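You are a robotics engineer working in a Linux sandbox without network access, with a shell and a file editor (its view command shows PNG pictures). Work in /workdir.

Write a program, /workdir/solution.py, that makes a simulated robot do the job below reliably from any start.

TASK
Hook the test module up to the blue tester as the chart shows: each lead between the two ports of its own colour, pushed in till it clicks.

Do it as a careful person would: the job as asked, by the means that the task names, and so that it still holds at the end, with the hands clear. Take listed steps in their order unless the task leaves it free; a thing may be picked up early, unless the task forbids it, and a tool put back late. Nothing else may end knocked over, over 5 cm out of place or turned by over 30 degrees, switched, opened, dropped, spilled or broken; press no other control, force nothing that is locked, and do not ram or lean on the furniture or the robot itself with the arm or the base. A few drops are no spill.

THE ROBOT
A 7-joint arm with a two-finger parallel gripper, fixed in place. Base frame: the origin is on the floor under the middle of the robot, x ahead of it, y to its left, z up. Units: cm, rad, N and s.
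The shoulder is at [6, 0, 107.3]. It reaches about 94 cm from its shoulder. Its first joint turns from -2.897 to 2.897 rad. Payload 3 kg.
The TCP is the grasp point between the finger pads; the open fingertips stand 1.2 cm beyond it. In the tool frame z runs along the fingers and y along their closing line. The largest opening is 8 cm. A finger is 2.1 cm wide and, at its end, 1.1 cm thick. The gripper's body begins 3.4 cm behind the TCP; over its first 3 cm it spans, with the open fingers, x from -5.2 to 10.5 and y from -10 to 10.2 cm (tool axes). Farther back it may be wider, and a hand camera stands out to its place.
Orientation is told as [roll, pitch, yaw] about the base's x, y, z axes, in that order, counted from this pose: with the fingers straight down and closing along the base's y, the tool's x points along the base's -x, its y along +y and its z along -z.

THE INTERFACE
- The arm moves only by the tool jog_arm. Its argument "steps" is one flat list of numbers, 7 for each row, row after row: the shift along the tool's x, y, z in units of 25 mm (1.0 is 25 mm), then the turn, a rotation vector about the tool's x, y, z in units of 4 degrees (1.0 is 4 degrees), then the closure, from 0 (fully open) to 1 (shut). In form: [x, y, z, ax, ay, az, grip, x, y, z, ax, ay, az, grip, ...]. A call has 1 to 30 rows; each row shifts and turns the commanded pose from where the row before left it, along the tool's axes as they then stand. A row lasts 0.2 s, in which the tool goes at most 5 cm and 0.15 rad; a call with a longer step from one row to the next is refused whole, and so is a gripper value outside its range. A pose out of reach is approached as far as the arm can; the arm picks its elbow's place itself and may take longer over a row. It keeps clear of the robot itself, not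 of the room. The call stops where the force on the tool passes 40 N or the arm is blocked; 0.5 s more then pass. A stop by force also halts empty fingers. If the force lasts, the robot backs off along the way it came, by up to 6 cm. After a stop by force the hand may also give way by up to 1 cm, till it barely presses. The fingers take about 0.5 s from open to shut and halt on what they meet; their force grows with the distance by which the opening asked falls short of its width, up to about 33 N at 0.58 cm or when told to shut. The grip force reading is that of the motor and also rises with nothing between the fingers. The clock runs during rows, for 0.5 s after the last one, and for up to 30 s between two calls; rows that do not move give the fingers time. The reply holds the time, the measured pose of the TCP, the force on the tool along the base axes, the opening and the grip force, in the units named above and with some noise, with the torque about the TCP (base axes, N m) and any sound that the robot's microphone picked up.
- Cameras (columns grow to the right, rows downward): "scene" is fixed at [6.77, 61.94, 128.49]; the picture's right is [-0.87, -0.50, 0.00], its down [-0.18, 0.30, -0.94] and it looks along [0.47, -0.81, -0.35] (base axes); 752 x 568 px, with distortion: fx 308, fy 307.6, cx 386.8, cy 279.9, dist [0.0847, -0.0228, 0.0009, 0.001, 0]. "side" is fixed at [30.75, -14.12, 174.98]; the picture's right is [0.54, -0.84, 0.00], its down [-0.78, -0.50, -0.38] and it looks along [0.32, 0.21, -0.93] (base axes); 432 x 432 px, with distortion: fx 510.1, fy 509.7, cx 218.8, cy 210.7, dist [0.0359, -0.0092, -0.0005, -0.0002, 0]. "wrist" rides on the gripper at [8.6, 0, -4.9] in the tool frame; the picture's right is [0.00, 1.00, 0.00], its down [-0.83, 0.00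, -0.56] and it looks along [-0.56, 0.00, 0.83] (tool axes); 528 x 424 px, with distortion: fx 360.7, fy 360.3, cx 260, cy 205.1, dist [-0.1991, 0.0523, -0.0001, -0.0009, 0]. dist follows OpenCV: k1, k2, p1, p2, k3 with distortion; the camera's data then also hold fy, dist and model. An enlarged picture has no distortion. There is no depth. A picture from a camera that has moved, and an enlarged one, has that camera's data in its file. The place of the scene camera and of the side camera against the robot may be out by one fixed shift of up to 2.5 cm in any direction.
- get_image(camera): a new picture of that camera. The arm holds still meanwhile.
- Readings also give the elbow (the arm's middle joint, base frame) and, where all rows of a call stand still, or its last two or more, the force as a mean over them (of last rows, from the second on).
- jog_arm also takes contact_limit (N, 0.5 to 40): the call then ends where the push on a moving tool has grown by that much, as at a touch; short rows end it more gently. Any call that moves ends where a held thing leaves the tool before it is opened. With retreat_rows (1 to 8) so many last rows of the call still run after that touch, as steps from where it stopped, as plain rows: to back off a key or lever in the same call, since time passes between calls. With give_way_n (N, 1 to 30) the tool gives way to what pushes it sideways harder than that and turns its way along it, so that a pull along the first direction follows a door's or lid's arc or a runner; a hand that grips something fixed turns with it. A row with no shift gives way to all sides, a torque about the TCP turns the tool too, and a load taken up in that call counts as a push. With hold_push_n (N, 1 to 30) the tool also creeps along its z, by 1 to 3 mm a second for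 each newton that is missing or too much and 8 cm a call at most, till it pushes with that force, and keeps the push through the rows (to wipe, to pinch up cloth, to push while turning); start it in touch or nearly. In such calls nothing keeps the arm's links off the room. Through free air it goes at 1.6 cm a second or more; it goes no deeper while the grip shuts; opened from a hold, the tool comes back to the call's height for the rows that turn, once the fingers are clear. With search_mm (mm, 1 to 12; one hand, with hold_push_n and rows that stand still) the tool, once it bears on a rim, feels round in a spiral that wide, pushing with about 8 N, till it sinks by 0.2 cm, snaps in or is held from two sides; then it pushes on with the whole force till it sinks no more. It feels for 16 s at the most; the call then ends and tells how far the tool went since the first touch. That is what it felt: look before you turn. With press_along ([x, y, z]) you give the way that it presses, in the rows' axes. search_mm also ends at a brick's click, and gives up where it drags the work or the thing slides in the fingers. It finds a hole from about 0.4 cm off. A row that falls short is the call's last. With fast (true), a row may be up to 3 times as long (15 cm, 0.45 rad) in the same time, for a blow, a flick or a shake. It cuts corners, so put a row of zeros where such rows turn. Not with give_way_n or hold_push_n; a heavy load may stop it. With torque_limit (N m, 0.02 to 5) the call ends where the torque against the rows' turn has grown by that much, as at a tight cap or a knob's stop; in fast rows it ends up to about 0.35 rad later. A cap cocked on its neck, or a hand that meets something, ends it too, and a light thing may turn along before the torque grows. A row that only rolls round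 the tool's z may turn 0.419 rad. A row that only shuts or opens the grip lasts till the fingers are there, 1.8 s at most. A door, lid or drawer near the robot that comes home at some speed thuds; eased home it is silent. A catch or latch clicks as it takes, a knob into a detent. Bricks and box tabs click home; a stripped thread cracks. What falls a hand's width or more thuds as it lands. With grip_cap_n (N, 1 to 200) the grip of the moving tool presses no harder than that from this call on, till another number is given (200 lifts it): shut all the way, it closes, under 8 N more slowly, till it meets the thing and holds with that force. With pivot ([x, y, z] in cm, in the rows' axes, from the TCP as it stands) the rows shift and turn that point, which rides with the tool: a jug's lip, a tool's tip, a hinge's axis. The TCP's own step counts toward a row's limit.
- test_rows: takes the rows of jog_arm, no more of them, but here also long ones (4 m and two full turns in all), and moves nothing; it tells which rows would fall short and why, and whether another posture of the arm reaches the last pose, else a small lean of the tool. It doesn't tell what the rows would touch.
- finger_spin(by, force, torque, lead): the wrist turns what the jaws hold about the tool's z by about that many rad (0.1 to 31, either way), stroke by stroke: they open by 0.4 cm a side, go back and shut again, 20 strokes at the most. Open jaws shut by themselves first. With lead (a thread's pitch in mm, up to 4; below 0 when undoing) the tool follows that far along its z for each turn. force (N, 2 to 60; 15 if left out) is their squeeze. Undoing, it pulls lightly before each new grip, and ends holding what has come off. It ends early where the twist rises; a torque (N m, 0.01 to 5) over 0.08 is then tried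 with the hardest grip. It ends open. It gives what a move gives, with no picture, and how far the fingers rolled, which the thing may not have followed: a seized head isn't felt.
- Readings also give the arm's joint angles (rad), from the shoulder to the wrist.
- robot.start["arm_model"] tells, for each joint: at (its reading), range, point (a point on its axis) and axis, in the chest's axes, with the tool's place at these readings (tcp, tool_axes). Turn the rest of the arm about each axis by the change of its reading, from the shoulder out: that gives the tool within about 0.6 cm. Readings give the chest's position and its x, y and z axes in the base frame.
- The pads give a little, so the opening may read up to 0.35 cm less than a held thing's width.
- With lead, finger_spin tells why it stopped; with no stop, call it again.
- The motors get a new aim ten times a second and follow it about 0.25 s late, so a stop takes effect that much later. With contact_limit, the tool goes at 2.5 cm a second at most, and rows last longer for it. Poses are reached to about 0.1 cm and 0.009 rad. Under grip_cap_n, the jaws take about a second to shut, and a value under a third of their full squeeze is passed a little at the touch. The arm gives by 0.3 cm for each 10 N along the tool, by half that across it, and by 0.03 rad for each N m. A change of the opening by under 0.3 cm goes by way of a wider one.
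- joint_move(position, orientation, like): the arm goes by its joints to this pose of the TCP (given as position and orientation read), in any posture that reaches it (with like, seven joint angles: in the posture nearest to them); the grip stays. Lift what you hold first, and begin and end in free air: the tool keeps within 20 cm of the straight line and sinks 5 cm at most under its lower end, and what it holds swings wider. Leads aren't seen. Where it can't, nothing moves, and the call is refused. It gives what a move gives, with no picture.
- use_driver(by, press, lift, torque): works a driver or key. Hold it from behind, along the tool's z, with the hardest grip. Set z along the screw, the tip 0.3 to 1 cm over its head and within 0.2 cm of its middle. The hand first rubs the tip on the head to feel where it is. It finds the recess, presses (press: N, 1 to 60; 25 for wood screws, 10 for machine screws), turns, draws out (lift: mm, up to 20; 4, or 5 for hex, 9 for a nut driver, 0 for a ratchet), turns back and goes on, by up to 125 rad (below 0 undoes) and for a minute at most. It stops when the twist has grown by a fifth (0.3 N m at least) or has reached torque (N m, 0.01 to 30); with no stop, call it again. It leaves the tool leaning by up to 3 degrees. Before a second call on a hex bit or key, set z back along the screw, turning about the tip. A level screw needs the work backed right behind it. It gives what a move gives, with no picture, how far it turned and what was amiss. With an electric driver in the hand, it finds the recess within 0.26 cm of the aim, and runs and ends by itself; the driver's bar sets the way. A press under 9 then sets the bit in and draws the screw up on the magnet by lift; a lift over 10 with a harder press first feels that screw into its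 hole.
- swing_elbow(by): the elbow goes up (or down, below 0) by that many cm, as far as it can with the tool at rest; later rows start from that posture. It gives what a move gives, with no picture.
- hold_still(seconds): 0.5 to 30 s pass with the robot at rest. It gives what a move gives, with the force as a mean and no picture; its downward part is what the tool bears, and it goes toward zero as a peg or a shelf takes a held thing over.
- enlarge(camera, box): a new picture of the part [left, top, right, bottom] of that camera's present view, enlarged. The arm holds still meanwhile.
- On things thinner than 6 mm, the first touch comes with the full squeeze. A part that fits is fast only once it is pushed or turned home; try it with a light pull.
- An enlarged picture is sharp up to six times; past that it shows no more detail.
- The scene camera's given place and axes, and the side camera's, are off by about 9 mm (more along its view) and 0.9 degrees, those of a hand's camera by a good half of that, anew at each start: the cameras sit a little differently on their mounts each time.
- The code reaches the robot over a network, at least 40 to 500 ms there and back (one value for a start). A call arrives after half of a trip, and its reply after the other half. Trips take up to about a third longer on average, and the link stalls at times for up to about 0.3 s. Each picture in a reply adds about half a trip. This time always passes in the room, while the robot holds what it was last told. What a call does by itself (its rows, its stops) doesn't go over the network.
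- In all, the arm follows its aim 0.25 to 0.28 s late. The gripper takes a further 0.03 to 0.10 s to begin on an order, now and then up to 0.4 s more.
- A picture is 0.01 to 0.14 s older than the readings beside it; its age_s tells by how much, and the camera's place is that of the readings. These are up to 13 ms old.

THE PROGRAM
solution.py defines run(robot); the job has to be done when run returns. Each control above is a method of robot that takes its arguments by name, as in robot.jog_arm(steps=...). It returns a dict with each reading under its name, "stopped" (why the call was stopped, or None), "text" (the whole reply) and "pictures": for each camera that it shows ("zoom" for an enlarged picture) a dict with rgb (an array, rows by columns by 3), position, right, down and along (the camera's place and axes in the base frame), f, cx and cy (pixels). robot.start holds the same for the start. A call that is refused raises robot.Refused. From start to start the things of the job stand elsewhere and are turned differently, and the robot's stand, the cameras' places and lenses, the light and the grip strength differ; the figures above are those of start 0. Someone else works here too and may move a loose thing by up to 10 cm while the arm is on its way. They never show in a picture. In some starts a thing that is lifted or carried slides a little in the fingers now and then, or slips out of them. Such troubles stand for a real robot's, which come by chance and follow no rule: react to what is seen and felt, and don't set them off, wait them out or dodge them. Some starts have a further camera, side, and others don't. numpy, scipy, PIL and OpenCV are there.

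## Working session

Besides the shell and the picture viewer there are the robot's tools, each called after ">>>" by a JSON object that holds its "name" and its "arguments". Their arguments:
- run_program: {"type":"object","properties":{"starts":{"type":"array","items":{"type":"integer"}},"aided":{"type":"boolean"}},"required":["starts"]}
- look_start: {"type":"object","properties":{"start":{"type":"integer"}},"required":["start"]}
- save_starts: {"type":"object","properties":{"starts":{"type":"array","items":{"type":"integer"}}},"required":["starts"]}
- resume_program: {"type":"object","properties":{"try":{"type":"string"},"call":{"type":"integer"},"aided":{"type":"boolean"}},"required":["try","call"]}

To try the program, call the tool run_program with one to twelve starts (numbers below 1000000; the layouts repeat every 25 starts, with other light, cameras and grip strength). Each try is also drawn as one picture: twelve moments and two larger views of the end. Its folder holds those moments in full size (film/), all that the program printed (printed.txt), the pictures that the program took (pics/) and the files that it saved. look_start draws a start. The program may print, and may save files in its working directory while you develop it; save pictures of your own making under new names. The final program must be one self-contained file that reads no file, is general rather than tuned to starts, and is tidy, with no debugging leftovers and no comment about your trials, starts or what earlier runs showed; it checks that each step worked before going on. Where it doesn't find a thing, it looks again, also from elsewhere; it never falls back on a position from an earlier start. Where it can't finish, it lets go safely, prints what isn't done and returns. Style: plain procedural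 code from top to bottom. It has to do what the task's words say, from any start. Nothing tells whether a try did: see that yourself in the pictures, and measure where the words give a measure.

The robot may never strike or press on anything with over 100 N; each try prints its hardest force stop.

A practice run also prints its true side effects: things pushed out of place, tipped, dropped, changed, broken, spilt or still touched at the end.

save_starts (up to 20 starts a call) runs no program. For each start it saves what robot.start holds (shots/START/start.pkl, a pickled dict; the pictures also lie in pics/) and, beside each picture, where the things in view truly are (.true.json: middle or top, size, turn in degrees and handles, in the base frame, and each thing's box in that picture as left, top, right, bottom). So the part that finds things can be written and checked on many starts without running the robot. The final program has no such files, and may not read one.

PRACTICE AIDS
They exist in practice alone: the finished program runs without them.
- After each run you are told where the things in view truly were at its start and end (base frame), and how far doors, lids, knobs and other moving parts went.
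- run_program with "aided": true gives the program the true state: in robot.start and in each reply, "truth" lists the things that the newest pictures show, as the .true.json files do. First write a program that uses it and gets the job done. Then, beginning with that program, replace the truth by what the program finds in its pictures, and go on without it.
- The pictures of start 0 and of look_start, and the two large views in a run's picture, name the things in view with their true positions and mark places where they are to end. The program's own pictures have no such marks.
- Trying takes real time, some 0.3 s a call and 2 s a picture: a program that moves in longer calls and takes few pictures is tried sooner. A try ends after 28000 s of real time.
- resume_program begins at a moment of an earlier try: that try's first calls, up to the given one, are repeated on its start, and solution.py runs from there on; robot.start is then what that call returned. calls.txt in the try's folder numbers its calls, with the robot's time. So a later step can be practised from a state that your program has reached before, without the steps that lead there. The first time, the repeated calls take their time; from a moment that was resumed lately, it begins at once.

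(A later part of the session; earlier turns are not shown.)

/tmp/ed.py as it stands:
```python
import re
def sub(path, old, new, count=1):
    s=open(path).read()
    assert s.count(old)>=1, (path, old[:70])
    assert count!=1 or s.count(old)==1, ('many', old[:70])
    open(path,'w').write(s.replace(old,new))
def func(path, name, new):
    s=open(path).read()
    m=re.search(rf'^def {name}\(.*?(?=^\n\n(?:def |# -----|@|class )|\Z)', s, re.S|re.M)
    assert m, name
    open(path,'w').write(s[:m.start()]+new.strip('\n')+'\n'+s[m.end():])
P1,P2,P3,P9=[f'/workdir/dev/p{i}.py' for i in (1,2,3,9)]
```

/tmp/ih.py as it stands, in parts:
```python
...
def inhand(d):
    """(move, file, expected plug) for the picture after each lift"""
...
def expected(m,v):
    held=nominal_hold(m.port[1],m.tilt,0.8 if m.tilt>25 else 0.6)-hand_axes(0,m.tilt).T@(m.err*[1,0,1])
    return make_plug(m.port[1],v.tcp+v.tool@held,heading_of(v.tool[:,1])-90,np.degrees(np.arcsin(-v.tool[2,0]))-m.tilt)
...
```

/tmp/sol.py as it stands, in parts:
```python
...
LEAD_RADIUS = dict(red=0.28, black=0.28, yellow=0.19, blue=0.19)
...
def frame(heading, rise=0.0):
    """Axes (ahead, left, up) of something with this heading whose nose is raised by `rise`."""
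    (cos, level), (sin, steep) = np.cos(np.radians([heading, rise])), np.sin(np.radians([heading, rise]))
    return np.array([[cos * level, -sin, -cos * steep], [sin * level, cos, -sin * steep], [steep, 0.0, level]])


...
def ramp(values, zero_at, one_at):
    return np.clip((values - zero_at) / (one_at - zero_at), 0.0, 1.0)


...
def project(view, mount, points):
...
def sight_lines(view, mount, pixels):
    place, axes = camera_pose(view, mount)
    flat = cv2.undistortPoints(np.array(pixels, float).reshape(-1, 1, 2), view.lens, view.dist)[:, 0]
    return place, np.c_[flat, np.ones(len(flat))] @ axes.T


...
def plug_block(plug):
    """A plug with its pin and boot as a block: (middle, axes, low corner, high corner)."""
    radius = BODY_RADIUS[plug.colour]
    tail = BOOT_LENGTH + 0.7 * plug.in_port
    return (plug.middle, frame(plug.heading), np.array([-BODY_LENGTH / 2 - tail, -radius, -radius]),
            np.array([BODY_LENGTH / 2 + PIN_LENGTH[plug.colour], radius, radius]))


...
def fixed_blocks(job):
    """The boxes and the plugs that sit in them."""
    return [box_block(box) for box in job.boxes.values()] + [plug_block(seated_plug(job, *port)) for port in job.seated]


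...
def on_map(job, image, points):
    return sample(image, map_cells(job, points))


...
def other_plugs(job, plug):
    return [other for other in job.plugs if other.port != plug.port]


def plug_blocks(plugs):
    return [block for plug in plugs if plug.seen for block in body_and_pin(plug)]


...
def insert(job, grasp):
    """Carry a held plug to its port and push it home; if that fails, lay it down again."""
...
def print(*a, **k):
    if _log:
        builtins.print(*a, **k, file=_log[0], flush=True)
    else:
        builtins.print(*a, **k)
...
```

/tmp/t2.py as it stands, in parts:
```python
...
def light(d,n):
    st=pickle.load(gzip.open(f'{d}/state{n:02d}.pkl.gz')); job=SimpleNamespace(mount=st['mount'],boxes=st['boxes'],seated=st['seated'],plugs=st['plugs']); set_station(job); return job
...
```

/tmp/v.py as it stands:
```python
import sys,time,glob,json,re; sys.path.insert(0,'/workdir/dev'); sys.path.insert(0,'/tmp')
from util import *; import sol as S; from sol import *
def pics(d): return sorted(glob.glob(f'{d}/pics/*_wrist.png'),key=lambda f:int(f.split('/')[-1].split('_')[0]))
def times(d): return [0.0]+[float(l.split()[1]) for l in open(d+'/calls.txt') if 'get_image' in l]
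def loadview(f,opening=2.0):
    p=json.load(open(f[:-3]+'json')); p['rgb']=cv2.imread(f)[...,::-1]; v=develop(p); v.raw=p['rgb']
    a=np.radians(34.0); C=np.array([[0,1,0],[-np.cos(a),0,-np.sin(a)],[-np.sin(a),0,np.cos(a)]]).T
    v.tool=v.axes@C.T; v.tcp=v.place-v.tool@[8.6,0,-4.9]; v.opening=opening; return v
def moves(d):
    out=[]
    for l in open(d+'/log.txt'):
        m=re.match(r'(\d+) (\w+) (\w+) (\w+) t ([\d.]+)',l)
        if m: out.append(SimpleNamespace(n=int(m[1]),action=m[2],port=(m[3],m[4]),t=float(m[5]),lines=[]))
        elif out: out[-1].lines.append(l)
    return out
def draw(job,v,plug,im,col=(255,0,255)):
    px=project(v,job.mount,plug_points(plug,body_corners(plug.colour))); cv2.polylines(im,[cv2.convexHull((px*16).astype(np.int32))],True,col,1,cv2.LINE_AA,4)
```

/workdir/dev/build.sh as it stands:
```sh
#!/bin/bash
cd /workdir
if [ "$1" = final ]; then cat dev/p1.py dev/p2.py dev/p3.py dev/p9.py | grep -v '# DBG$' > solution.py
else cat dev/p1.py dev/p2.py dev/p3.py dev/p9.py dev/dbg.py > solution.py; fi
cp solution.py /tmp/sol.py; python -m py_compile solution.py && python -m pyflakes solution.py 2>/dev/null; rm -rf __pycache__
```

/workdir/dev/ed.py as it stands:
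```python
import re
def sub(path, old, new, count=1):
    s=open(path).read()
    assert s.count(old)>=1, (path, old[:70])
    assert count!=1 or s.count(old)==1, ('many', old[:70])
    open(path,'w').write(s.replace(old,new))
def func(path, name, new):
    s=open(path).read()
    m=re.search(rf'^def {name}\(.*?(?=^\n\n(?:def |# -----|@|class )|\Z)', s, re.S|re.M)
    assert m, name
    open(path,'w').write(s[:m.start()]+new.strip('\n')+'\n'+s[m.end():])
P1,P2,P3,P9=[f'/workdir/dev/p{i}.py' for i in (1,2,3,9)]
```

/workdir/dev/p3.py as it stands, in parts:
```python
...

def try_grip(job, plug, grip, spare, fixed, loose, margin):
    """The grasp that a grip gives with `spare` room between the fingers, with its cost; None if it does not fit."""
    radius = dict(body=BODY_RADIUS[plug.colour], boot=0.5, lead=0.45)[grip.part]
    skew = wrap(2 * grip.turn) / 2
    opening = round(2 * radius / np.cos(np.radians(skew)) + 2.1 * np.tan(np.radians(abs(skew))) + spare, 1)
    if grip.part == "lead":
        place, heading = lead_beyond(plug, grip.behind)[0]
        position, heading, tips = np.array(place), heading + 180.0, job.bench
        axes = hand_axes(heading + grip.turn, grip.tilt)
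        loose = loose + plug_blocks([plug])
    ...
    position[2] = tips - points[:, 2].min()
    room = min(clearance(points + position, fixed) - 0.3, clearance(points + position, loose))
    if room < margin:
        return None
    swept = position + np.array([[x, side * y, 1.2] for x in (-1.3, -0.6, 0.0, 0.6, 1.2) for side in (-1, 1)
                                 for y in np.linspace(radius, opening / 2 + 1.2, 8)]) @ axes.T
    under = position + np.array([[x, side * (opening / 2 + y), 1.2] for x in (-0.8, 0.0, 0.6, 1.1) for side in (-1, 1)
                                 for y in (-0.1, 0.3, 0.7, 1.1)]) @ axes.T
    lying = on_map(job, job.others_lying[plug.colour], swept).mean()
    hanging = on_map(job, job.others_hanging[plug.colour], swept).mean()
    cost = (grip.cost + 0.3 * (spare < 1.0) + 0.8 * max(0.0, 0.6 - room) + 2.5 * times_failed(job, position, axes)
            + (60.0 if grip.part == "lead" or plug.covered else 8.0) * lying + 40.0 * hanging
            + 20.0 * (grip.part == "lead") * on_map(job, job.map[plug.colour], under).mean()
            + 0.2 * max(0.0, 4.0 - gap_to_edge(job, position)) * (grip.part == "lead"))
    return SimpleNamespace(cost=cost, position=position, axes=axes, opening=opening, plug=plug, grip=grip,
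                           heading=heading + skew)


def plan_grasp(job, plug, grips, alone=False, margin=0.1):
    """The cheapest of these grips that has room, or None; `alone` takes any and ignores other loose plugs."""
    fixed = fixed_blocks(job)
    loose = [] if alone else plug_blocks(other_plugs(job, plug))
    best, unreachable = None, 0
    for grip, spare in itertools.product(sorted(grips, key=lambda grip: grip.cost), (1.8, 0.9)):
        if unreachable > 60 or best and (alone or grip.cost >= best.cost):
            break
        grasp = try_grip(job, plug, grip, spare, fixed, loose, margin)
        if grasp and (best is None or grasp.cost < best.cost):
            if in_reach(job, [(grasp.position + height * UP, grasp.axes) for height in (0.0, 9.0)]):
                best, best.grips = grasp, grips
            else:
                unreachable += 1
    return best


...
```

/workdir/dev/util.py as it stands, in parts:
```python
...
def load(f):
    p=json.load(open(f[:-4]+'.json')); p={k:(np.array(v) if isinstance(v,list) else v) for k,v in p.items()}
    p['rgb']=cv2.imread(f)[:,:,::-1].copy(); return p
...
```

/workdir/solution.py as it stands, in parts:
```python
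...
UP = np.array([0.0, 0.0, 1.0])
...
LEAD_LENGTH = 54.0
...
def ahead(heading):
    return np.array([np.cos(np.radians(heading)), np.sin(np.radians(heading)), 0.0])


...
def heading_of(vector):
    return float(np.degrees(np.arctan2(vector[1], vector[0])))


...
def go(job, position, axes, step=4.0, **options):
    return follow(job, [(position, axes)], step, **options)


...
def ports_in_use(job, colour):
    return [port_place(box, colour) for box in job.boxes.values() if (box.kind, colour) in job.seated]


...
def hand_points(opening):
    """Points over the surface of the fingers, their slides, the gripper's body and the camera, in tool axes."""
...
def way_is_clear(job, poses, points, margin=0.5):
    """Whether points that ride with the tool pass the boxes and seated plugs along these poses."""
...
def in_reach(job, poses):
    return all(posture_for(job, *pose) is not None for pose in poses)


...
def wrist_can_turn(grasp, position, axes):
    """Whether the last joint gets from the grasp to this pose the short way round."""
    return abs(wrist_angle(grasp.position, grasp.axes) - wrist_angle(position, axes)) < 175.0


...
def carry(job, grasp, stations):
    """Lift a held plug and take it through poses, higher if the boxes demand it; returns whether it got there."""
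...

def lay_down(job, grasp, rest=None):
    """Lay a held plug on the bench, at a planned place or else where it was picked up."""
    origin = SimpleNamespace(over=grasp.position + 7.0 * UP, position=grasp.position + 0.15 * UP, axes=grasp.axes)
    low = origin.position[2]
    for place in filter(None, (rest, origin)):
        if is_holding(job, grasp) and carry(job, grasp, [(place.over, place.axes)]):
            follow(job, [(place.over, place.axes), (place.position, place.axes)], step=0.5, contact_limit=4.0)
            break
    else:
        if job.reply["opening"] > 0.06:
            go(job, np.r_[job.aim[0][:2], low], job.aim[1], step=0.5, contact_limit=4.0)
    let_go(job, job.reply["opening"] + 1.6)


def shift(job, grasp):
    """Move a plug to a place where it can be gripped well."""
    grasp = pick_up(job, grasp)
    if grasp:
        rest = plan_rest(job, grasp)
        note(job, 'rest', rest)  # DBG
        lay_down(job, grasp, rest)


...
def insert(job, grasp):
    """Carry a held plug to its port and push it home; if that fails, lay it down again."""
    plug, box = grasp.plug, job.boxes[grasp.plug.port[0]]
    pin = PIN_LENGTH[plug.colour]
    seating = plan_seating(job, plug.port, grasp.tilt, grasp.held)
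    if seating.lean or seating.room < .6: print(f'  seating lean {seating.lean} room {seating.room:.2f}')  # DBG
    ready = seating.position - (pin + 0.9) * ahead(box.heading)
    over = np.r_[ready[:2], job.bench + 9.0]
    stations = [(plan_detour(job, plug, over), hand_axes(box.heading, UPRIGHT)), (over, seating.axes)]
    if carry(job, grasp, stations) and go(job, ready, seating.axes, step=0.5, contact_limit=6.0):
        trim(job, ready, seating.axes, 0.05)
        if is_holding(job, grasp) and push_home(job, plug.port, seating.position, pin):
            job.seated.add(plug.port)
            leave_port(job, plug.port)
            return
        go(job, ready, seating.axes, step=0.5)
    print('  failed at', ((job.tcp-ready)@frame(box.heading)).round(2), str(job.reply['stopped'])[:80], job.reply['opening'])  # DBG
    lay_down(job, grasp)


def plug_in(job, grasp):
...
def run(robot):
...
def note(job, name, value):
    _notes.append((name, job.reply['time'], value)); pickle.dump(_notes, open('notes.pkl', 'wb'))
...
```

View /tmp/m.png

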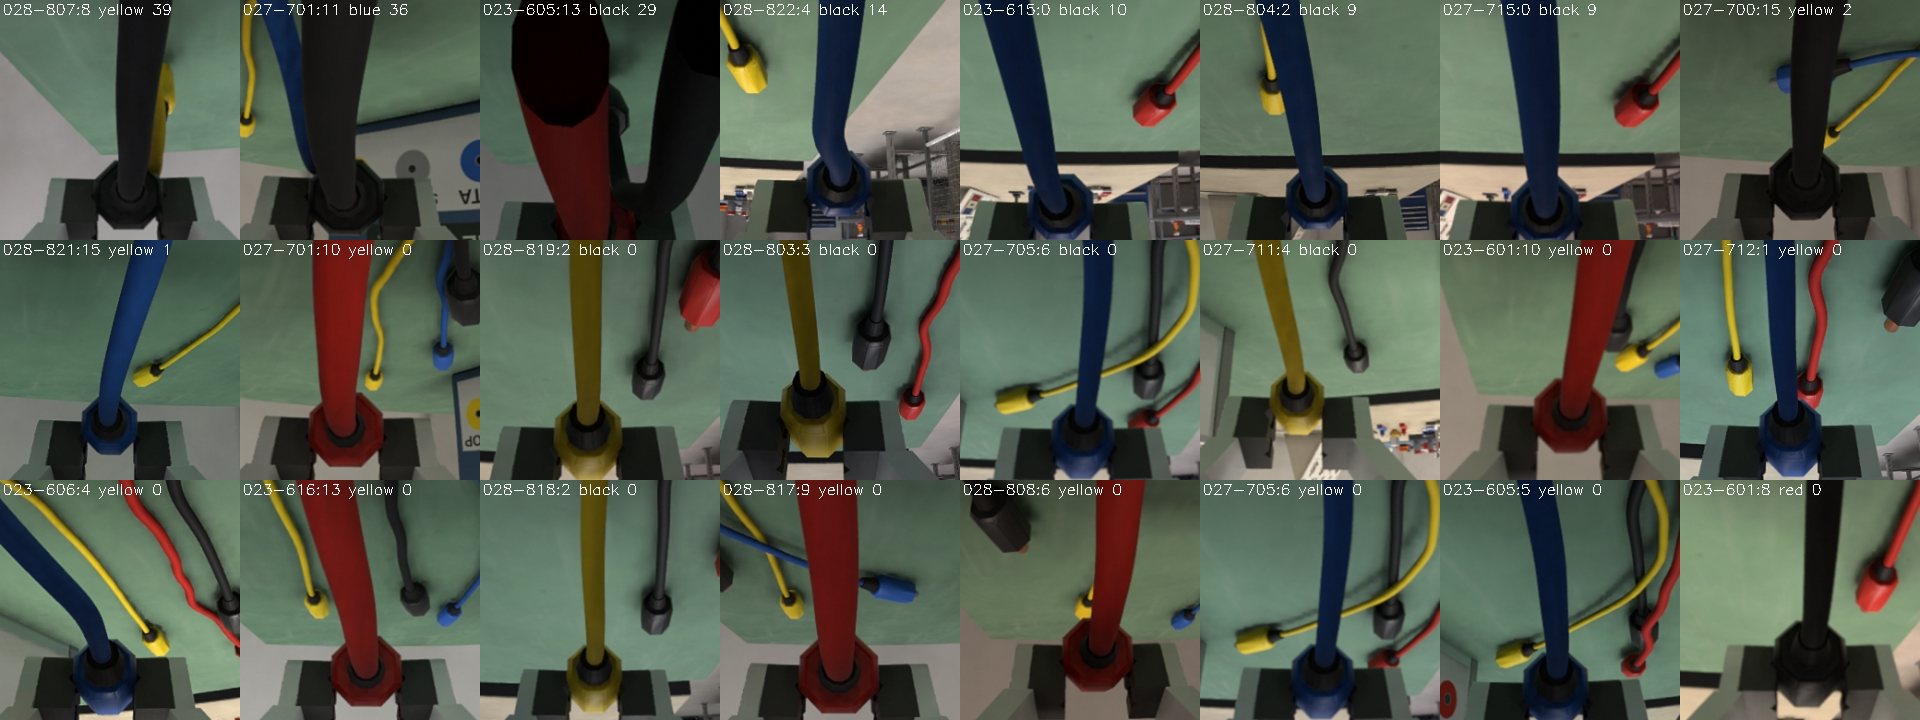

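```bash
cd /workdir; cat > /tmp/e2.py <<'E'
import sys; sys.path.insert(0,'/tmp')
from ed import *
func(P2,'open_bench','''
def clear_of_boxes(job, view):
    """Mask of the pixels that look downward and meet neither a box nor a seated plug."""
    height, width = view.bench.shape
    rows, columns = np.mgrid[0:height:2, 0:width:2]
    place, lines = sight_lines(view, job.mount, np.c_[columns.ravel(), rows.ravel()])
    clear = lines[:, 2] < -0.1
    for middle, axes, low, high in fixed_blocks(job):
        start, way = (place - middle) @ axes, lines @ axes + 1e-9
        first, second = (low - 0.2 - start) / way, (high + 0.2 - start) / way
        enter, leave = np.minimum(first, second).max(1), np.maximum(first, second).min(1)
        clear &= (enter >= leave) | (leave <= 0)
    return cv2.resize(clear.reshape(rows.shape).astype(np.uint8), (width, height), interpolation=cv2.INTER_NEAREST)


def open_bench(job, view):
    """Mask of the pixels that show the bench top or something loose on it."""
    outlines = cv2.findContours(cv2.erode((view.bench > 0.5).astype(np.uint8), np.ones((5, 5), np.uint8)),
                                cv2.RETR_EXTERNAL, cv2.CHAIN_APPROX_SIMPLE)[0]
    outlines = [outline for outline in outlines if cv2.contourArea(outline) > 600]
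    mask = np.zeros(view.bench.shape, np.uint8)
    if outlines:
        cv2.fillConvexPoly(mask, cv2.convexHull(np.vstack(outlines)), 1)
    for side in (-1, 1):
        finger = [[x, side * (view.opening / 2 + y), z] for x in (-1.4, 1.4)
                  for y, z in ((-0.3, 1.5), (1.5, 1.5), (-0.3, -3.4), (3.0, -3.4))]
        pixels = project(view, job.mount, view.tcp + np.array(finger) @ view.tool.T)
        cv2.fillConvexPoly(mask, cv2.convexHull(pixels.astype(np.int32)), 0)
    return mask & clear_of_boxes(job, view)
''')
func(P3,'shows_passenger','''
def shows_passenger(job, view, grasp):
    """Whether another lead has come up with the held plug: it then runs towards the fingers and
    looks far too thick to be lying on the bench. The rows next to the fingertips count double."""
    plug = grasp.plug
    rows, columns = np.indices(view.bench.shape)
    column, row = project(view, job.mount, view.tcp + view.tool @ [1.05, 0.0, 1.2])
    by_tips = rows > row - 60
    window = (row - 145 < rows) & (rows < row - 3) & (np.abs(columns - column) < np.where(by_tips, 75, 130))
    for_bright, for_black = window * clear_of_boxes(job, view), window * open_bench(job, view)
    corners = 1.1 * np.array(list(itertools.product(*zip(*plug_block(plug)[2:]))))
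    pixels = project(view, job.mount, view.tcp + (grasp.held + corners @ grasp.plug_axes.T) @ view.tool.T)
    cv2.fillConvexPoly(for_black, cv2.convexHull(pixels.astype(np.int32)), 0)
    for colour in {other.colour for other in job.plugs} - {plug.colour}:
        shown = (for_black if colour == "black" else for_bright) * (view.maps[colour] > 0.5)
        radius = cv2.distanceTransform(shown, cv2.DIST_L2, 5)
        place, lines = sight_lines(view, job.mount, np.c_[radius.argmax(1), rows[:, 0]])
        depth = (place[2] - job.bench) / np.maximum(-lines[:, 2], 0.1)
        thick = (radius.max(1) > 4.0) & (radius.max(1) * depth / view.lens[0, 0] > 1.9 * LEAD_RADIUS[colour])
        for other in other_plugs(job, plug):
            thick &= np.linalg.norm(np.cross(other.middle - place, lines), axis=1) > 2.4 * np.linalg.norm(lines, axis=1)
        if thick.sum(): print(f'  passenger? {colour} {thick @ (1 + by_tips[:, 0])} t{job.reply["time"]}')  # DBG
        if thick @ (1 + by_tips[:, 0]) > 44:
            return True
    return False
''')
s=open(P2).read()
if not s.startswith('\n'): open(P2,'w').write('\n\n'+s)
E
python /tmp/e2.py; dev/build.sh; cat > /tmp/t3.py <<'E'
import sys,gzip,os; sys.path.insert(0,'/tmp')
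from t2 import *
def one(d):
    out=[]
    try: ms=inhand(d)
    except Exception as e: return out
    for m in ms:
        try: job=light(d,m.n)
        except Exception: continue
        view=loadview(m.file,m.opening); e=expected(m,view); e.port=m.port; job.reply=dict(time=0)
        g=SimpleNamespace(plug=e,held=view.tool.T@(e.middle-view.tcp),plug_axes=view.tool.T@frame(e.heading,e.rise))
        got=[]; S.print=lambda s:got.append(s.split()[1:3]); r=shows_passenger(job,view,g)
        out+=[(int(n),c,d[5:],m.n,r) for c,n in got]
    return out
if __name__=='__main__':
    ds=[d for d in sorted(glob.glob('runs/02[378]_start*'))]
    for r in sorted(sum(Pool(2).map(one,ds),[]),reverse=True)[:14]: print(r)
E
python /tmp/t3.py
```

```text
(120, 'blue', '027_start701', 11, True)
(78, 'yellow', '028_start807', 8, True)
(54, 'black', '023_start605', 13, True)
(41, 'blue', '028_start803', 12, False)
(31, 'yellow', '023_start610', 19, False)
(30, 'blue', '023_start602', 14, False)
(24, 'black', '028_start822', 4, False)
(17, 'blue', '027_start706', 10, False)
(16, 'black', '023_start615', 0, False)
(14, 'black', '028_start804', 2, False)
(14, 'black', '027_start715', 0, False)
(10, 'yellow', '027_start710', 11, False)
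(5, 'black', '023_start605', 14, False)
```

```bash
cd /workdir; cat > /tmp/t4.py <<'E'
import sys,gzip,os; sys.path.insert(0,'/tmp')
from t2 import *
def one(d):
    out=[]
    for m in moves(d):
        g=[l for l in m.lines if l.startswith('  grip') and 'body' in l]
        if not g or m.action!='plug_in': continue
        try: job=light(d,m.n)
        except Exception: continue
        p=[q for q in job.plugs if q.port==m.port]
        if not p or not hasattr(p[0],'lead'): continue
        p=p[0]; best=None
        for o in job.plugs:
            if o is p: continue
            for i,(pl,_) in enumerate(o.lead[:14]):
                x,y,_=(pl-p.middle)@frame(p.heading)
                if -2.3<x<0.9 and abs(y)<3.0 and (best is None or i<best[0]): best=(i,round(y,1),o.colour)
        if best: out.append((best,d[5:],m.n,m.port,re.search(r'grip (\S+)',g[0])[1],re.search(r'F(\[.*?\]) (c\S+)',g[0]).groups(),[l.strip()[:22] for l in m.lines if 'passenger' in l or 'PUT' in l], any('snaps 1' in l for l in m.lines)))
    return out
if __name__=='__main__':
    ds=[d for d in sorted(glob.glob('runs/0[12]*_start*')) if int(d[5:8]) in (17,18,19,20,21,23,27,28) and os.path.exists(d+'/log.txt')]
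    print(len(ds))
    for r in sorted(sum(Pool(2).map(one,ds),[])): print(*r)
E
python /tmp/t4.py | cut -c1-170 | head -50
```

```text
72
(0, np.float64(1.7), 'yellow') 020_start410 4 ('module', 'blue') 1.55 ('[-0.3, 0.2, -0.1]', 'c1.4') [] True
(0, np.float64(2.4), 'blue') 028_start821 13 ('tester', 'red') 1.94 ('[0.5, -0.5, -0.5]', 'c1.5') [] True
(1, np.float64(-2.9), 'red') 021_start513 27 ('module', 'black') 1.93 ('[1.4, -0.6, 0.6]', 'c0.8') [] True
(1, np.float64(-2.6), 'yellow') 021_start501 10 ('tester', 'blue') 1.55 ('[-0.7, 0.4, -0.3]', 'c1.8') [] True
(1, np.float64(-2.4), 'yellow') 028_start822 10 ('tester', 'black') 2.15 ('[0.1, -0.6, -0.1]', 'c2.3') [] False
(1, np.float64(-1.9), 'yellow') 021_start510 16 ('tester', 'black') 1.91 ('[0.1, 0.5, 0.1]', 'c1.2') [] True
(1, np.float64(-1.8), 'yellow') 023_start609 16 ('tester', 'red') 2.24 ('[-0.8, 0.8, 1.3]', 'c1.6') [] False
(1, np.float64(2.9), 'black') 020_start423 5 ('tester', 'red') 1.89 ('[-0.5, -0.2, -0.4]', 'c0.9') [] True
(2, np.float64(-2.9), 'yellow') 020_start422 10 ('tester', 'black') 1.93 ('[0.8, -0.8, 0.0]', 'c0.7') [] True
(2, np.float64(-2.9), 'yellow') 028_start822 12 ('tester', 'black') 1.92 ('[-0.1, 0.5, 0.6]', 'c1.2') [] True
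(2, np.float64(-1.5), 'yellow') 020_start424 9 ('tester', 'black') 1.92 ('[-0.1, 0.2, 1.6]', 'c1.7') [] False
(3, np.float64(-2.6), 'black') 019_start312 9 ('tester', 'red') 1.92 ('[0.2, -0.2, 0.5]', 'c1.5') [] True
(3, np.float64(-2.6), 'black') 027_start709 8 ('tester', 'red') 1.9 ('[-0.3, 0.8, 0.8]', 'c2.2') [] True
(3, np.float64(-1.7), 'black') 023_start612 7 ('tester', 'red') 1.94 ('[-0.4, -0.4, 2.6]', 'c1.7') [] True
(3, np.float64(-1.4), 'black') 027_start712 7 ('tester', 'red') 1.93 ('[0.1, -1.3, 2.7]', 'c1.5') [] True
(3, np.float64(1.6), 'yellow') 019_start308 3 ('module', 'blue') 1.55 ('[0.0, -0.1, 0.9]', 'c1.2') [] True
(3, np.float64(1.9), 'black') 019_start306 4 ('module', 'blue') 1.53 ('[-1.1, -0.2, 4.7]', 'c2.5') [] True
(3, np.float64(2.0), 'yellow') 023_start615 10 ('tester', 'black') 2.13 ('[0.0, 0.4, -0.1]', 'c1.1') [] False
(3, np.float64(2.9), 'black') 028_start803 3 ('module', 'yellow') 1.57 ('[0.5, -0.4, 0.9]', 'c0.9') [] True
(4, np.float64(1.7), 'yellow') 028_start807 8 ('tester', 'black') 1.88 ('[-0.2, -0.4, 0.7]', 'c1.5') ['passenger? yellow 4 t5'] True
(4, np.float64(2.2), 'black') 023_start605 13 ('tester', 'red') 1.94 ('[-1.0, -0.1, 0.3]', 'c1.2') ['passenger? black 15 t7'] False
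(4, np.float64(2.6), 'black') 019_start300 14 ('tester', 'red') 1.92 ('[0.9, 0.4, 1.9]', 'c1.4') [] True
(4, np.float64(2.9), 'black') 021_start501 8 ('tester', 'red') 1.93 ('[1.1, -0.4, 0.2]', 'c0.9') [] True
(4, np.float64(3.0), 'yellow') 027_start706 4 ('module', 'blue') 1.55 ('[-0.6, 0.3, 0.3]', 'c0.9') [] True
(5, np.float64(-2.9), 'yellow') 027_start716 15 ('tester', 'black') 1.93 ('[-0.1, -1.0, 0.2]', 'c1.0') [] True
(5, np.float64(-2.3), 'yellow') 028_start804 2 ('module', 'blue') 1.55 ('[0.0, 0.1, 0.4]', 'c1.6') [] True
(5, np.float64(2.1), 'yellow') 028_start819 7 ('tester', 'black') 1.91 ('[-0.4, 1.1, -0.5]', 'c1.0') [] True
(5, np.float64(2.2), 'yellow') 019_start307 8 ('tester', 'black') 1.95 ('[-0.4, 0.6, 0.7]', 'c1.5') [] True
(5, np.float64(2.3), 'yellow') 019_start303 15 ('tester', 'black') 1.94 ('[0.3, -0.2, 0.4]', 'c1.0') [] True
(5, np.float64(2.9), 'yellow') 020_start410 26 ('tester', 'black') 1.94 ('[-0.5, -0.1, 0.2]', 'c1.3') [] True
(5, np.float64(3.0), 'yellow') 020_start404 15 ('tester', 'black') 1.92 ('[-0.5, -0.2, 0.4]', 'c1.8') [] True
(6, np.float64(-1.5), 'red') 019_start306 12 ('module', 'black') 1.95 ('[0.3, 0.1, -0.1]', 'c0.9') [] True
(6, np.float64(1.8), 'yellow') 020_start419 9 ('tester', 'black') 1.9 ('[0.3, 0.2, 0.3]', 'c1.1') [] True
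(6, np.float64(2.0), 'yellow') 023_start605 17 ('tester', 'black') 1.94 ('[0.0, 0.5, 0.8]', 'c1.1') [] True
(6, np.float64(2.7), 'yellow') 028_start803 12 ('tester', 'black') 1.95 ('[-1.0, 0.5, -0.7]', 'c1.0') ['passenger? blue 19 t62'] True
(7, np.float64(-2.9), 'yellow') 020_start404 2 ('module', 'blue') 1.55 ('[0.5, 1.1, 0.1]', 'c0.9') [] True
(7, np.float64(-1.9), 'black') 020_start420 6 ('tester', 'red') 1.9 ('[-1.7, -1.2, 3.9]', 'c1.6') [] True
(7, np.float64(-1.8), 'red') 023_start606 8 ('module', 'black') 1.94 ('[1.4, 0.0, 4.2]', 'c1.0') [] True
(7, np.float64(-1.1), 'blue') 027_start701 11 ('tester', 'black') 1.96 ('[0.4, -0.1, -0.4]', 'c0.9') ['passenger? blue 51 t64', 'PUT BACK'] False
(7, np.float64(1.0), 'blue') 023_start602 14 ('tester', 'black') 1.9 ('[-0.2, -0.7, -0.3]', 'c0.1') ['passenger? blue 28 t71'] True
(7, np.float64(2.1), 'black') 023_start605 14 ('tester', 'red') 1.7 ('[-1.8, 0.1, 4.5]', 'c2.1') ['PUT BACK'] False
(7, np.float64(2.1), 'black') 027_start710 13 ('tester', 'red') 1.88 ('[-0.3, 0.4, 1.0]', 'c1.4') [] True
(8, np.float64(-3.0), 'yellow') 019_start312 2 ('module', 'blue') 1.54 ('[0.2, -0.2, 1.2]', 'c0.3') [] True
(8, np.float64(-3.0), 'yellow') 027_start712 1 ('module', 'blue') 1.55 ('[-0.1, -0.5, 2.8]', 'c2.0') [] True
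(8, np.float64(-2.1), 'red') 021_start506 7 ('module', 'black') 1.88 ('[1.5, 2.1, 3.8]', 'c0.9') [] True
(8, np.float64(-2.0), 'red') 027_start706 8 ('module', 'black') 1.91 ('[1.1, 0.9, 3.1]', 'c1.0') [] True
(8, np.float64(1.6), 'red') 021_start512 1 ('module', 'blue') 1.56 ('[-1.1, 0.4, 2.8]', 'c1.7') [] True
(8, np.float64(1.6), 'red') 023_start612 1 ('module', 'blue') 1.57 ('[0.2, 0.1, 0.9]', 'c1.7') [] True
(8, np.float64(2.4), 'red') 023_start601 7 ('module', 'yellow') 1.51 ('[-0.7, -1.2, 2.3]', 'c0.9') [] True
```

```bash
cd /workdir; cat > /tmp/e3.py <<'E'
import sys; sys.path.insert(0,'/tmp')
from ed import *
sub(P3,'''def try_grip(job, plug, grip, spare, fixed, loose, margin):
    """The grasp that a grip gives with `spare` room between the fingers, with its cost; None if it does not fit."""''',
'''def try_grip(job, plug, grip, spare, around, margin):
    """The grasp that a grip gives with `spare` room between the fingers, with its cost; None if it does not fit."""
    fixed, loose, raised = around''')
sub(P3,'''    lying = on_map(job, job.others_lying[plug.colour], swept).mean()
''','''    beside = np.abs((raised - position - 1.2 * axes[:, 2]) @ frame(heading + grip.turn)[:, :2])
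    pinch = ramp(beside[beside[:, 0] < 1.6, 1].min(initial=np.inf), opening / 2 + 1.0, opening / 2 + 0.6)
    lying = on_map(job, job.others_lying[plug.colour], swept).mean()
''')
sub(P3,"* lying + 40.0 * hanging\n","* lying + 40.0 * hanging + 3.5 * pinch\n")
sub(P3,'''    """The cheapest of these grips that has room, or None; `alone` takes any and ignores other loose plugs."""
    fixed = fixed_blocks(job)
    loose = [] if alone else plug_blocks(other_plugs(job, plug))
''','''    """The cheapest of these grips that has room, or None; `alone` takes any and ignores other loose plugs.

    Just behind its plug a lead is raised off the bench, so that the fingers would pinch it too.
    """
    others = [] if alone else other_plugs(job, plug)
    raised = np.reshape([place for other in others for place, _ in other.lead[:8]], (-1, 3))
    around = (fixed_blocks(job), plug_blocks(others), raised)
''')
sub(P3,"try_grip(job, plug, grip, spare, fixed, loose, margin)","try_grip(job, plug, grip, spare, around, margin)")
E
python /tmp/e3.py; dev/build.sh; cat dev/stage.py | head -40; python /tmp/g.py 028-807:8 028-822:10 023-609:16 020-424:9 023-615:10 023-605:13 027-701:11 019-306:4 027-712:7 | cut -c1-200
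```

```text
_next_move = next_move
def next_move(job):
    """staged: once two module plugs are in, hang one of their far ends over the edge"""
    if len(job.seated) >= 2 and not getattr(job, 'staged', 0):
        for plug in job.plugs:
            if plug.seen and ports_in_use(job, plug.colour):
                g = plan_grasp(job, plug, [x for x in shifting_grips(job, plug) if x.part == 'body' and abs(x.turn) < 90])
                if g and lifting_cost(job, plug) < 2:
                    return hang, g
    if getattr(job, 'staged', 0) and all(p.seen for p in job.plugs):
        port = sorted(job.seated)[0]
        g = take_hold_in_port(job, plan_port_grasp(job, seated_plug(job, *port)))
        if g:
            for k in range(12):
                go(job, job.aim[0] - 0.12 * ahead(g.heading), job.aim[1]); print('  pull', round((job.tcp-g.position)@ahead(g.heading),2), round(np.dot(job.reply['wrist_force'],ahead(g.heading))), [l for l in job.reply['text'].splitlines() if l.startswith('heard')])
                if (g.position-job.tcp)@ahead(g.heading) > 0.5: break
            leave_port(job, port)
        for plug in check_ports(job):
            push_again(job, plug)
        check_ports(job)
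        raise GiveUp('staged test over')
    return _next_move(job)
def hang(job, g):
    g = pick_up(job, g)
    if not g: return
    a = ports_in_use(job, g.plug.colour)[0]
    side = leftward(job.heading) * np.sign((g.plug.middle - a) @ leftward(job.heading))
    p = a + 24 * side; p[2] = job.bench + 4
    while gap_to_edge(job, p) > 0: p = p - ahead(job.heading)
    p = p - 5 * ahead(job.heading)
    print('  hang', carry(job, g, [(p + 4 * UP, g.axes), (p, g.axes)]), p)
    set_opening(job, 5.0); take_reading(job, job.robot.hold_still(seconds=3)); job.staged = 1
    rise_clear(job)
   pl t-black 0.0+5.1   sh t-black 2.0+3.5   sh t-yellow 2.1+1.6
028_start807 8 shift ('tester', 'yellow') 2.2s body 0 0 4.0 3.5
   pl t-black 0.0+6.0   sh t-black 2.0+4.7   sh t-blue 3.8+0.3   sh t-yellow 3.8+7.7   pl t-blue 4.0+1.2
028_start822 10 shift ('tester', 'blue') 2.7s body 0 0 4.0 3.5
   pl t-red 0.0+23.4   sh t-red 2.1+23.5   pl t-black 4.0+inf   sh t-black 5.5+21.1   ra t-red 8.0+12.6   ra t-black 9.5+15.7   sh t-yellow 10.5+inf   sh t-blue 10.5+17.3   ra t-yellow 11.5+13.7   pl 
023_start609 16 rake ('tester', 'red') 3.1s 
   pl t-black 0.0+5.1   sh t-yellow 2.0+2.3   sh t-black 2.0+3.4   sh t-blue 3.5+2.3   pl t-blue 4.0+0.0
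020_start424 9 plug_in ('tester', 'blue') 2.5s body 1 0 30.0 3.5
   pl t-red 0.0+6.6   pl t-black 4.0+4.6   ra t-red 6.0+5.2
023_start615 10 plug_in ('tester', 'red') 0.2s body 1 16 30.0 4.5
   pl t-red 0.0+5.8   sh t-black 1.9+2.1   sh t-red 2.4+6.2
023_start605 13 shift ('tester', 'black') 2.5s body 0 0 4.0 3.8
   pl t-black 0.0+4.4   sh t-blue 1.5+4.5   sh t-black 2.9+1.5   sh t-yellow 3.5+2.6   ra t-yellow 4.0+0.7
027_start701 11 shift ('tester', 'black') 1.4s body 1 -15 4.0 4.4
   pl m-blue 0.0+6.0   sh m-black 2.4+1.7   sh m-blue 4.0+5.2
019_start306 4 shift ('module', 'black') 2.0s body 0 0 4.0 3.8
   pl t-red 0.0+5.5   sh t-black 2.0+1.4   sh t-red 2.0+4.4
027_start712 7 shift ('tester', 'black') 1.1s body 0 0 4.0 3.8
```

View /tmp/m.png

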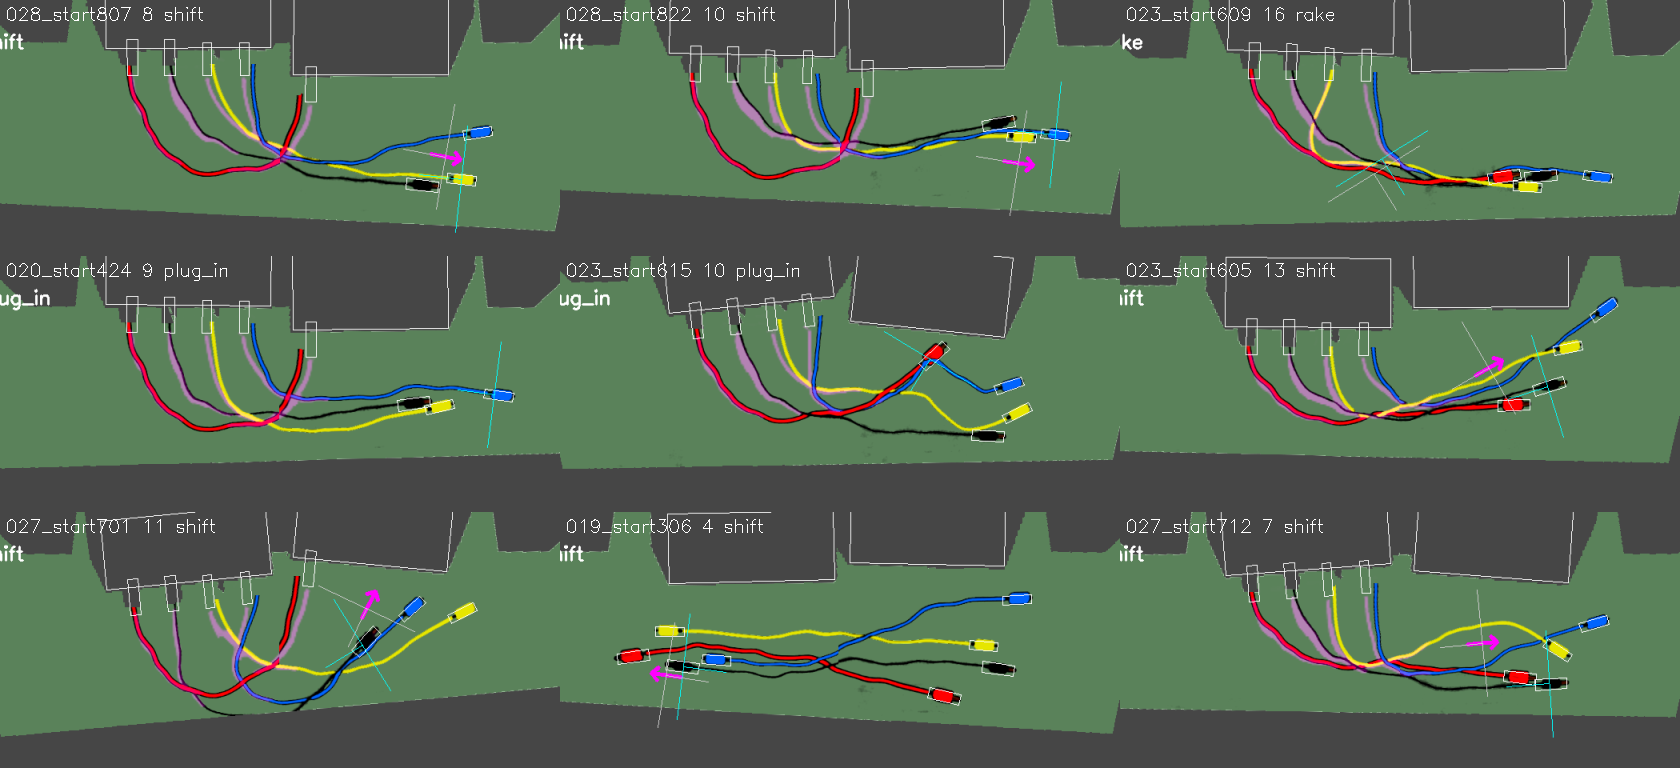

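```bash
cd /workdir; cat > /tmp/e4.py <<'E'
import sys; sys.path.insert(0,'/tmp')
from ed import *
sub(P3,'''def lay_down(job, grasp, rest=None):''','''def straighten(job, grasp):
    """Draw the lead of a held plug just taut from its port if plugging keeps failing, as a kink tips the plug."""
    anchors = ports_in_use(job, grasp.plug.colour)
    if not anchors or grasp.grip.part != "body" or job.tries[plug_in, grasp.plug.port] < 2:
        return
    for swing in (0, 15, -15, 30, -30, 45, -45):
        heading = heading_of(grasp.position - anchors[0]) + swing
        axes = frame(heading - grasp.heading) @ grasp.axes
        slack, taut = ((anchors[0] + 3.0 * UP + (LEAD_LENGTH + more) * ahead(heading), axes) for more in (-7.0, 6.0))
        if (wrist_can_turn(grasp, *taut) and way_is_clear(job, [slack, taut], hand_points(2.0), 3.0)
                and in_reach(job, [slack, taut])):
            if carry(job, grasp, [slack]):
                go(job, *taut, step=0.15, contact_limit=2.5)
                print('  taut', swing, np.linalg.norm(job.tcp - anchors[0]).round(1), job.reply['wrist_force'], job.reply['opening'], str(job.reply['stopped'])[:70])  # DBG
                go(job, *slack, step=2.0)
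            return


def lay_down(job, grasp, rest=None):''')
sub(P3,'''        note(job, 'rest', rest)  # DBG
''','''        note(job, 'rest', rest)  # DBG
        straighten(job, grasp)
''')
sub(P3,'''job.reply['opening'])  # DBG
    lay_down(job, grasp)
''','''job.reply['opening'])  # DBG
    straighten(job, grasp)
    lay_down(job, grasp)
''')
E
python /tmp/e4.py; cat > dev/mkresume.py <<'E'
import sys,pickle,gzip,subprocess
d,n=sys.argv[1],int(sys.argv[2]); extra=sys.argv[3] if len(sys.argv)>3 else 'pass'
st=pickle.load(gzip.open(f'/workdir/runs/{d}/state{n:02d}.pkl.gz'))
subprocess.run(['/workdir/dev/build.sh'])
b={k:(v.middle.tolist(),float(v.heading)) for k,v in st['boxes'].items()}
open('/workdir/solution.py','a').write(f'''

def search_boxes(job):
    job.mount=np.array({st['mount'].tolist()})
    job.boxes={{k:SimpleNamespace(kind=k,middle=np.array(m),heading=h) for k,(m,h) in {b}.items()}}
    job.seated={st['seated']}
    {extra}
_mb=measure_boxes
def measure_boxes(job,kinds):
    if len(kinds)==1: _mb(job,kinds)
MOST_MOVES=12
''')
E
python dev/mkresume.py 028_start807 26 "job.tries[plug_in,('tester','yellow')]=3; job.vain_pushes['tester','yellow']=2"; sed -n '720,728p' runs/028_start807/calls.txt | cut -c1-80
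```

```text
720 1353.2 s jog_arm
721 1354.3 s jog_arm
722 1355.4 s jog_arm
723 1356.9 s jog_arm
724 1358.1 s jog_arm
725 1362.2 s joint_move
726 1363.5 s hold_still
727 1363.8 s get_image
728 1366.8 s joint_move
```

>>> {"name": "resume_program", "arguments": {"try": "028_start807", "call": 727}}

```text
start 807: the program ran to its end; ended at 1793 s after 228 calls; force stops 3, the hardest at 40 N; side effects: none; picture: runs/029_start807/film.png
truly, at the start (base frame, cm): red lead middle [25.2, 34.0, 74.4]; red plug middle [4.8, 55.6, 75.0], turned -142.0 degrees; red plug middle [45.7, 12.3, 75.0], turned -140.0 degrees; black lead middle [21.9, 41.7, 74.4]; black plug middle [1.9, 63.8, 75.0], turned -143.0 degrees; black plug middle [42.0, 19.7, 75.0], turned -143.0 degrees; yellow lead middle [30.5, 38.4, 74.3]; yellow plug middle [12.7, 61.9, 74.8], turned 39.0 degrees; yellow plug middle [48.5, 15.0, 74.8], turned 39.0 degrees; blue lead middle [38.3, 42.8, 74.3]; blue plug middle [20.2, 66.1, 74.8], turned 40.0 degrees; blue plug middle [56.4, 19.5, 74.8], turned 40.0 degrees; blue tester middle [53.8, 47.0, 80.5], turned -42.0 degrees
truly, at the end (base frame, cm): red lead middle [19.2, 51.6, 76.2]; red plug middle [18.0, 74.0, 78.8], turned 58.0 degrees; red plug middle [39.5, 47.8, 78.7], turned -140.0 degrees; black lead middle [24.3, 47.4, 76.1]; black plug middle [23.2, 69.4, 78.8], turned 56.0 degrees; black plug middle [43.6, 43.9, 78.8], turned -16.0 degrees; yellow lead middle [21.9, 45.3, 77.6]; yellow plug middle [28.2, 64.5, 78.7], turned 41.0 degrees; yellow plug middle [30.8, 33.9, 75.1], turned 33.0 degrees; blue lead middle [31.4, 39.3, 75.8]; blue plug middle [33.4, 59.8, 78.7], turned -38.0 degrees; blue plug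 middle [47.7, 40.1, 78.7], turned -149.0 degrees; blue tester middle [53.9, 47.0, 80.5], turned -42.0 degrees; test module middle [31.1, 73.0, 78.4], turned -42.0 degrees
NOT done too many attempts ['yellow in the tester']
```

```bash
cd /workdir; cut -c1-230 runs/029_start807/log.txt; ls runs/029_start807/pics | wc -l; python - <<'E'
import sys; sys.path.insert(0,'/tmp')
from v import *
import cv2
ims=[cv2.resize(cv2.imread(f)[:320,30:730],None,fx=.55,fy=.55,interpolation=cv2.INTER_AREA) for f in sorted(glob.glob('runs/029_start807/map*.png'))]
cv2.imwrite('/tmp/m.png',np.vstack([np.hstack(ims[i:i+4]) for i in range(0,12,4)]))
E
```

```text
   sh t-yellow 0.0+9.7   ra t-yellow 0.5+8.0
0 rake tester yellow t 1373.2 1 / 1
  rake down [ 0.05 -0.1   0.06] False 5 [ 2. -4.  0.]
  rake end [0.35 0.24 0.16] True [1.6, 5.4, 1.3]
   sh t-yellow 0.0+10.4   ra t-yellow 2.5+9.3
1 shift tester yellow t 1410.6 1 / 1
  grip 0.46 [-0.06 -0.08  0.1 ] F[0.4, -0.7, 5.8] c10.4 lead14 turn -15 tilt 17.0 op 3.3 cov True
  carry h0.0 False stopped in row 1: the force on the tool changed by as much a 0.47 F[1.0, 2.9, 0.1] q[ 1.1  0.5 -0.3  2.5 -0.6 -0.2  0.8]
  carry h0.0 False stopped in row 1: the force on the tool changed by as much a 0.47 F[4.2, 5.5, -0.1] q[ 1.1  0.5 -0.3  2.5 -0.6 -0.1  0.8]
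   sh t-yellow 2.0+10.0   ra t-yellow 2.5+8.6
2 rake tester yellow t 1454.6 1 / 1
  rake down [ 0.18  0.03 -0.04] False 5 [ 1. -3.  0.]
  rake end [0.37 0.1  0.04] False [2.1, 5.3, 2.2]
   sh t-yellow 2.0+10.7   ra t-yellow 5.5+8.5
3 shift tester yellow t 1488.0 1 / 1
  grip 0.49 [-0.01 -0.02  0.13] F[0.7, 2.2, 0.1] c10.7 lead12 turn 0 tilt 4.0 op 2.7 cov False
   sh t-yellow 5.0+9.4   ra t-yellow 5.5+8.2
4 rake tester yellow t 1520.8 1 / 1
  rake down [ 0.15 -0.02  0.19] False 5 [ 1. -3.  0.]
  rake end [0.58 0.46 0.29] True [0.5, 2.1, 2.1]
   sh t-yellow 5.0+12.1   ra t-yellow 9.5+8.5
5 shift tester yellow t 1556.2 1 / 1
  grip 0.46 [ 0.1  -0.1   0.15] F[-0.2, 2.9, 0.9] c12.1 lead12 turn -15 tilt 17.0 op 3.3 cov False
  carry h0.0 False stopped in row 2: the force on the tool changed by as much a 0.46 F[1.6, 3.9, -2.1] q[ 1.1  0.5 -0.3  2.5 -0.5 -0.1  0.8]
  carry h0.0 False stopped in row 1: the force on the tool changed by as much a 0.46 F[2.5, 5.0, -1.2] q[ 1.1  0.5 -0.3  2.5 -0.5 -0.1  0.8]
   sh t-yellow 9.0+10.4   ra t-yellow 9.5+8.5
6 rake tester yellow t 1592.6 1 / 1
  rake down [-0.06 -0.09  0.49] True 23 [-1. -3. -0.]
  rake end [2.21 1.32 0.73] True [0.3, 0.4, 1.9]
   sh t-yellow 9.0+8.6   ra t-yellow 14.5+8.6
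7 shift tester yellow t 1628.5 1 / 1
  grip 0.48 [0.07 0.02 0.1 ] F[0.6, 0.8, 3.5] c8.6 lead14 turn 0 tilt 17.0 op 2.7 cov False
   sh t-yellow 14.0+8.2   ra t-yellow 14.5+8.5
8 shift tester yellow t 1662.3 1 / 1
  grip 0.49 [-0.01 -0.13  0.15] F[0.5, 2.0, 0.9] c8.2 lead14 turn -15 tilt 4.0 op 3.3 cov True
   ra t-yellow 14.5+10.1   sh t-yellow 20.0+inf
9 rake tester yellow t 1688.7 1 / 1
  rake down [-0.   -0.08  0.11] False 23 [ 1. -3. -0.]
  rake end [0.71 1.32 0.17] True [-0.7, 0.1, 0.7]
   sh t-yellow 20.0+10.9   ra t-yellow 20.5+9.0
10 rake tester yellow t 1717.4 1 / 1
  rake down [-0.02 -0.1   0.17] False 23 [ 1. -2. -0.]
  rake end [-0.03 -0.11  0.03] False [-0.4, -0.1, 0.2]
   sh t-yellow 20.0+5.2
11 shift tester yellow t 1748.6 1 / 1
  grip 0.3 [ 0.06 -0.02  0.09] F[-0.3, -1.0, 0.4] c5.2 lead24 turn 180 tilt 4.0 op 1.8 cov False
  carry h0.0 True None 0.3 F[0.4, 0.3, -0.2] q[ 1.  -0.   0.1  2.5  0.1  0.6 -1.2]
Not done (too many attempts). Not plugged in: yellow in the tester.
66
```

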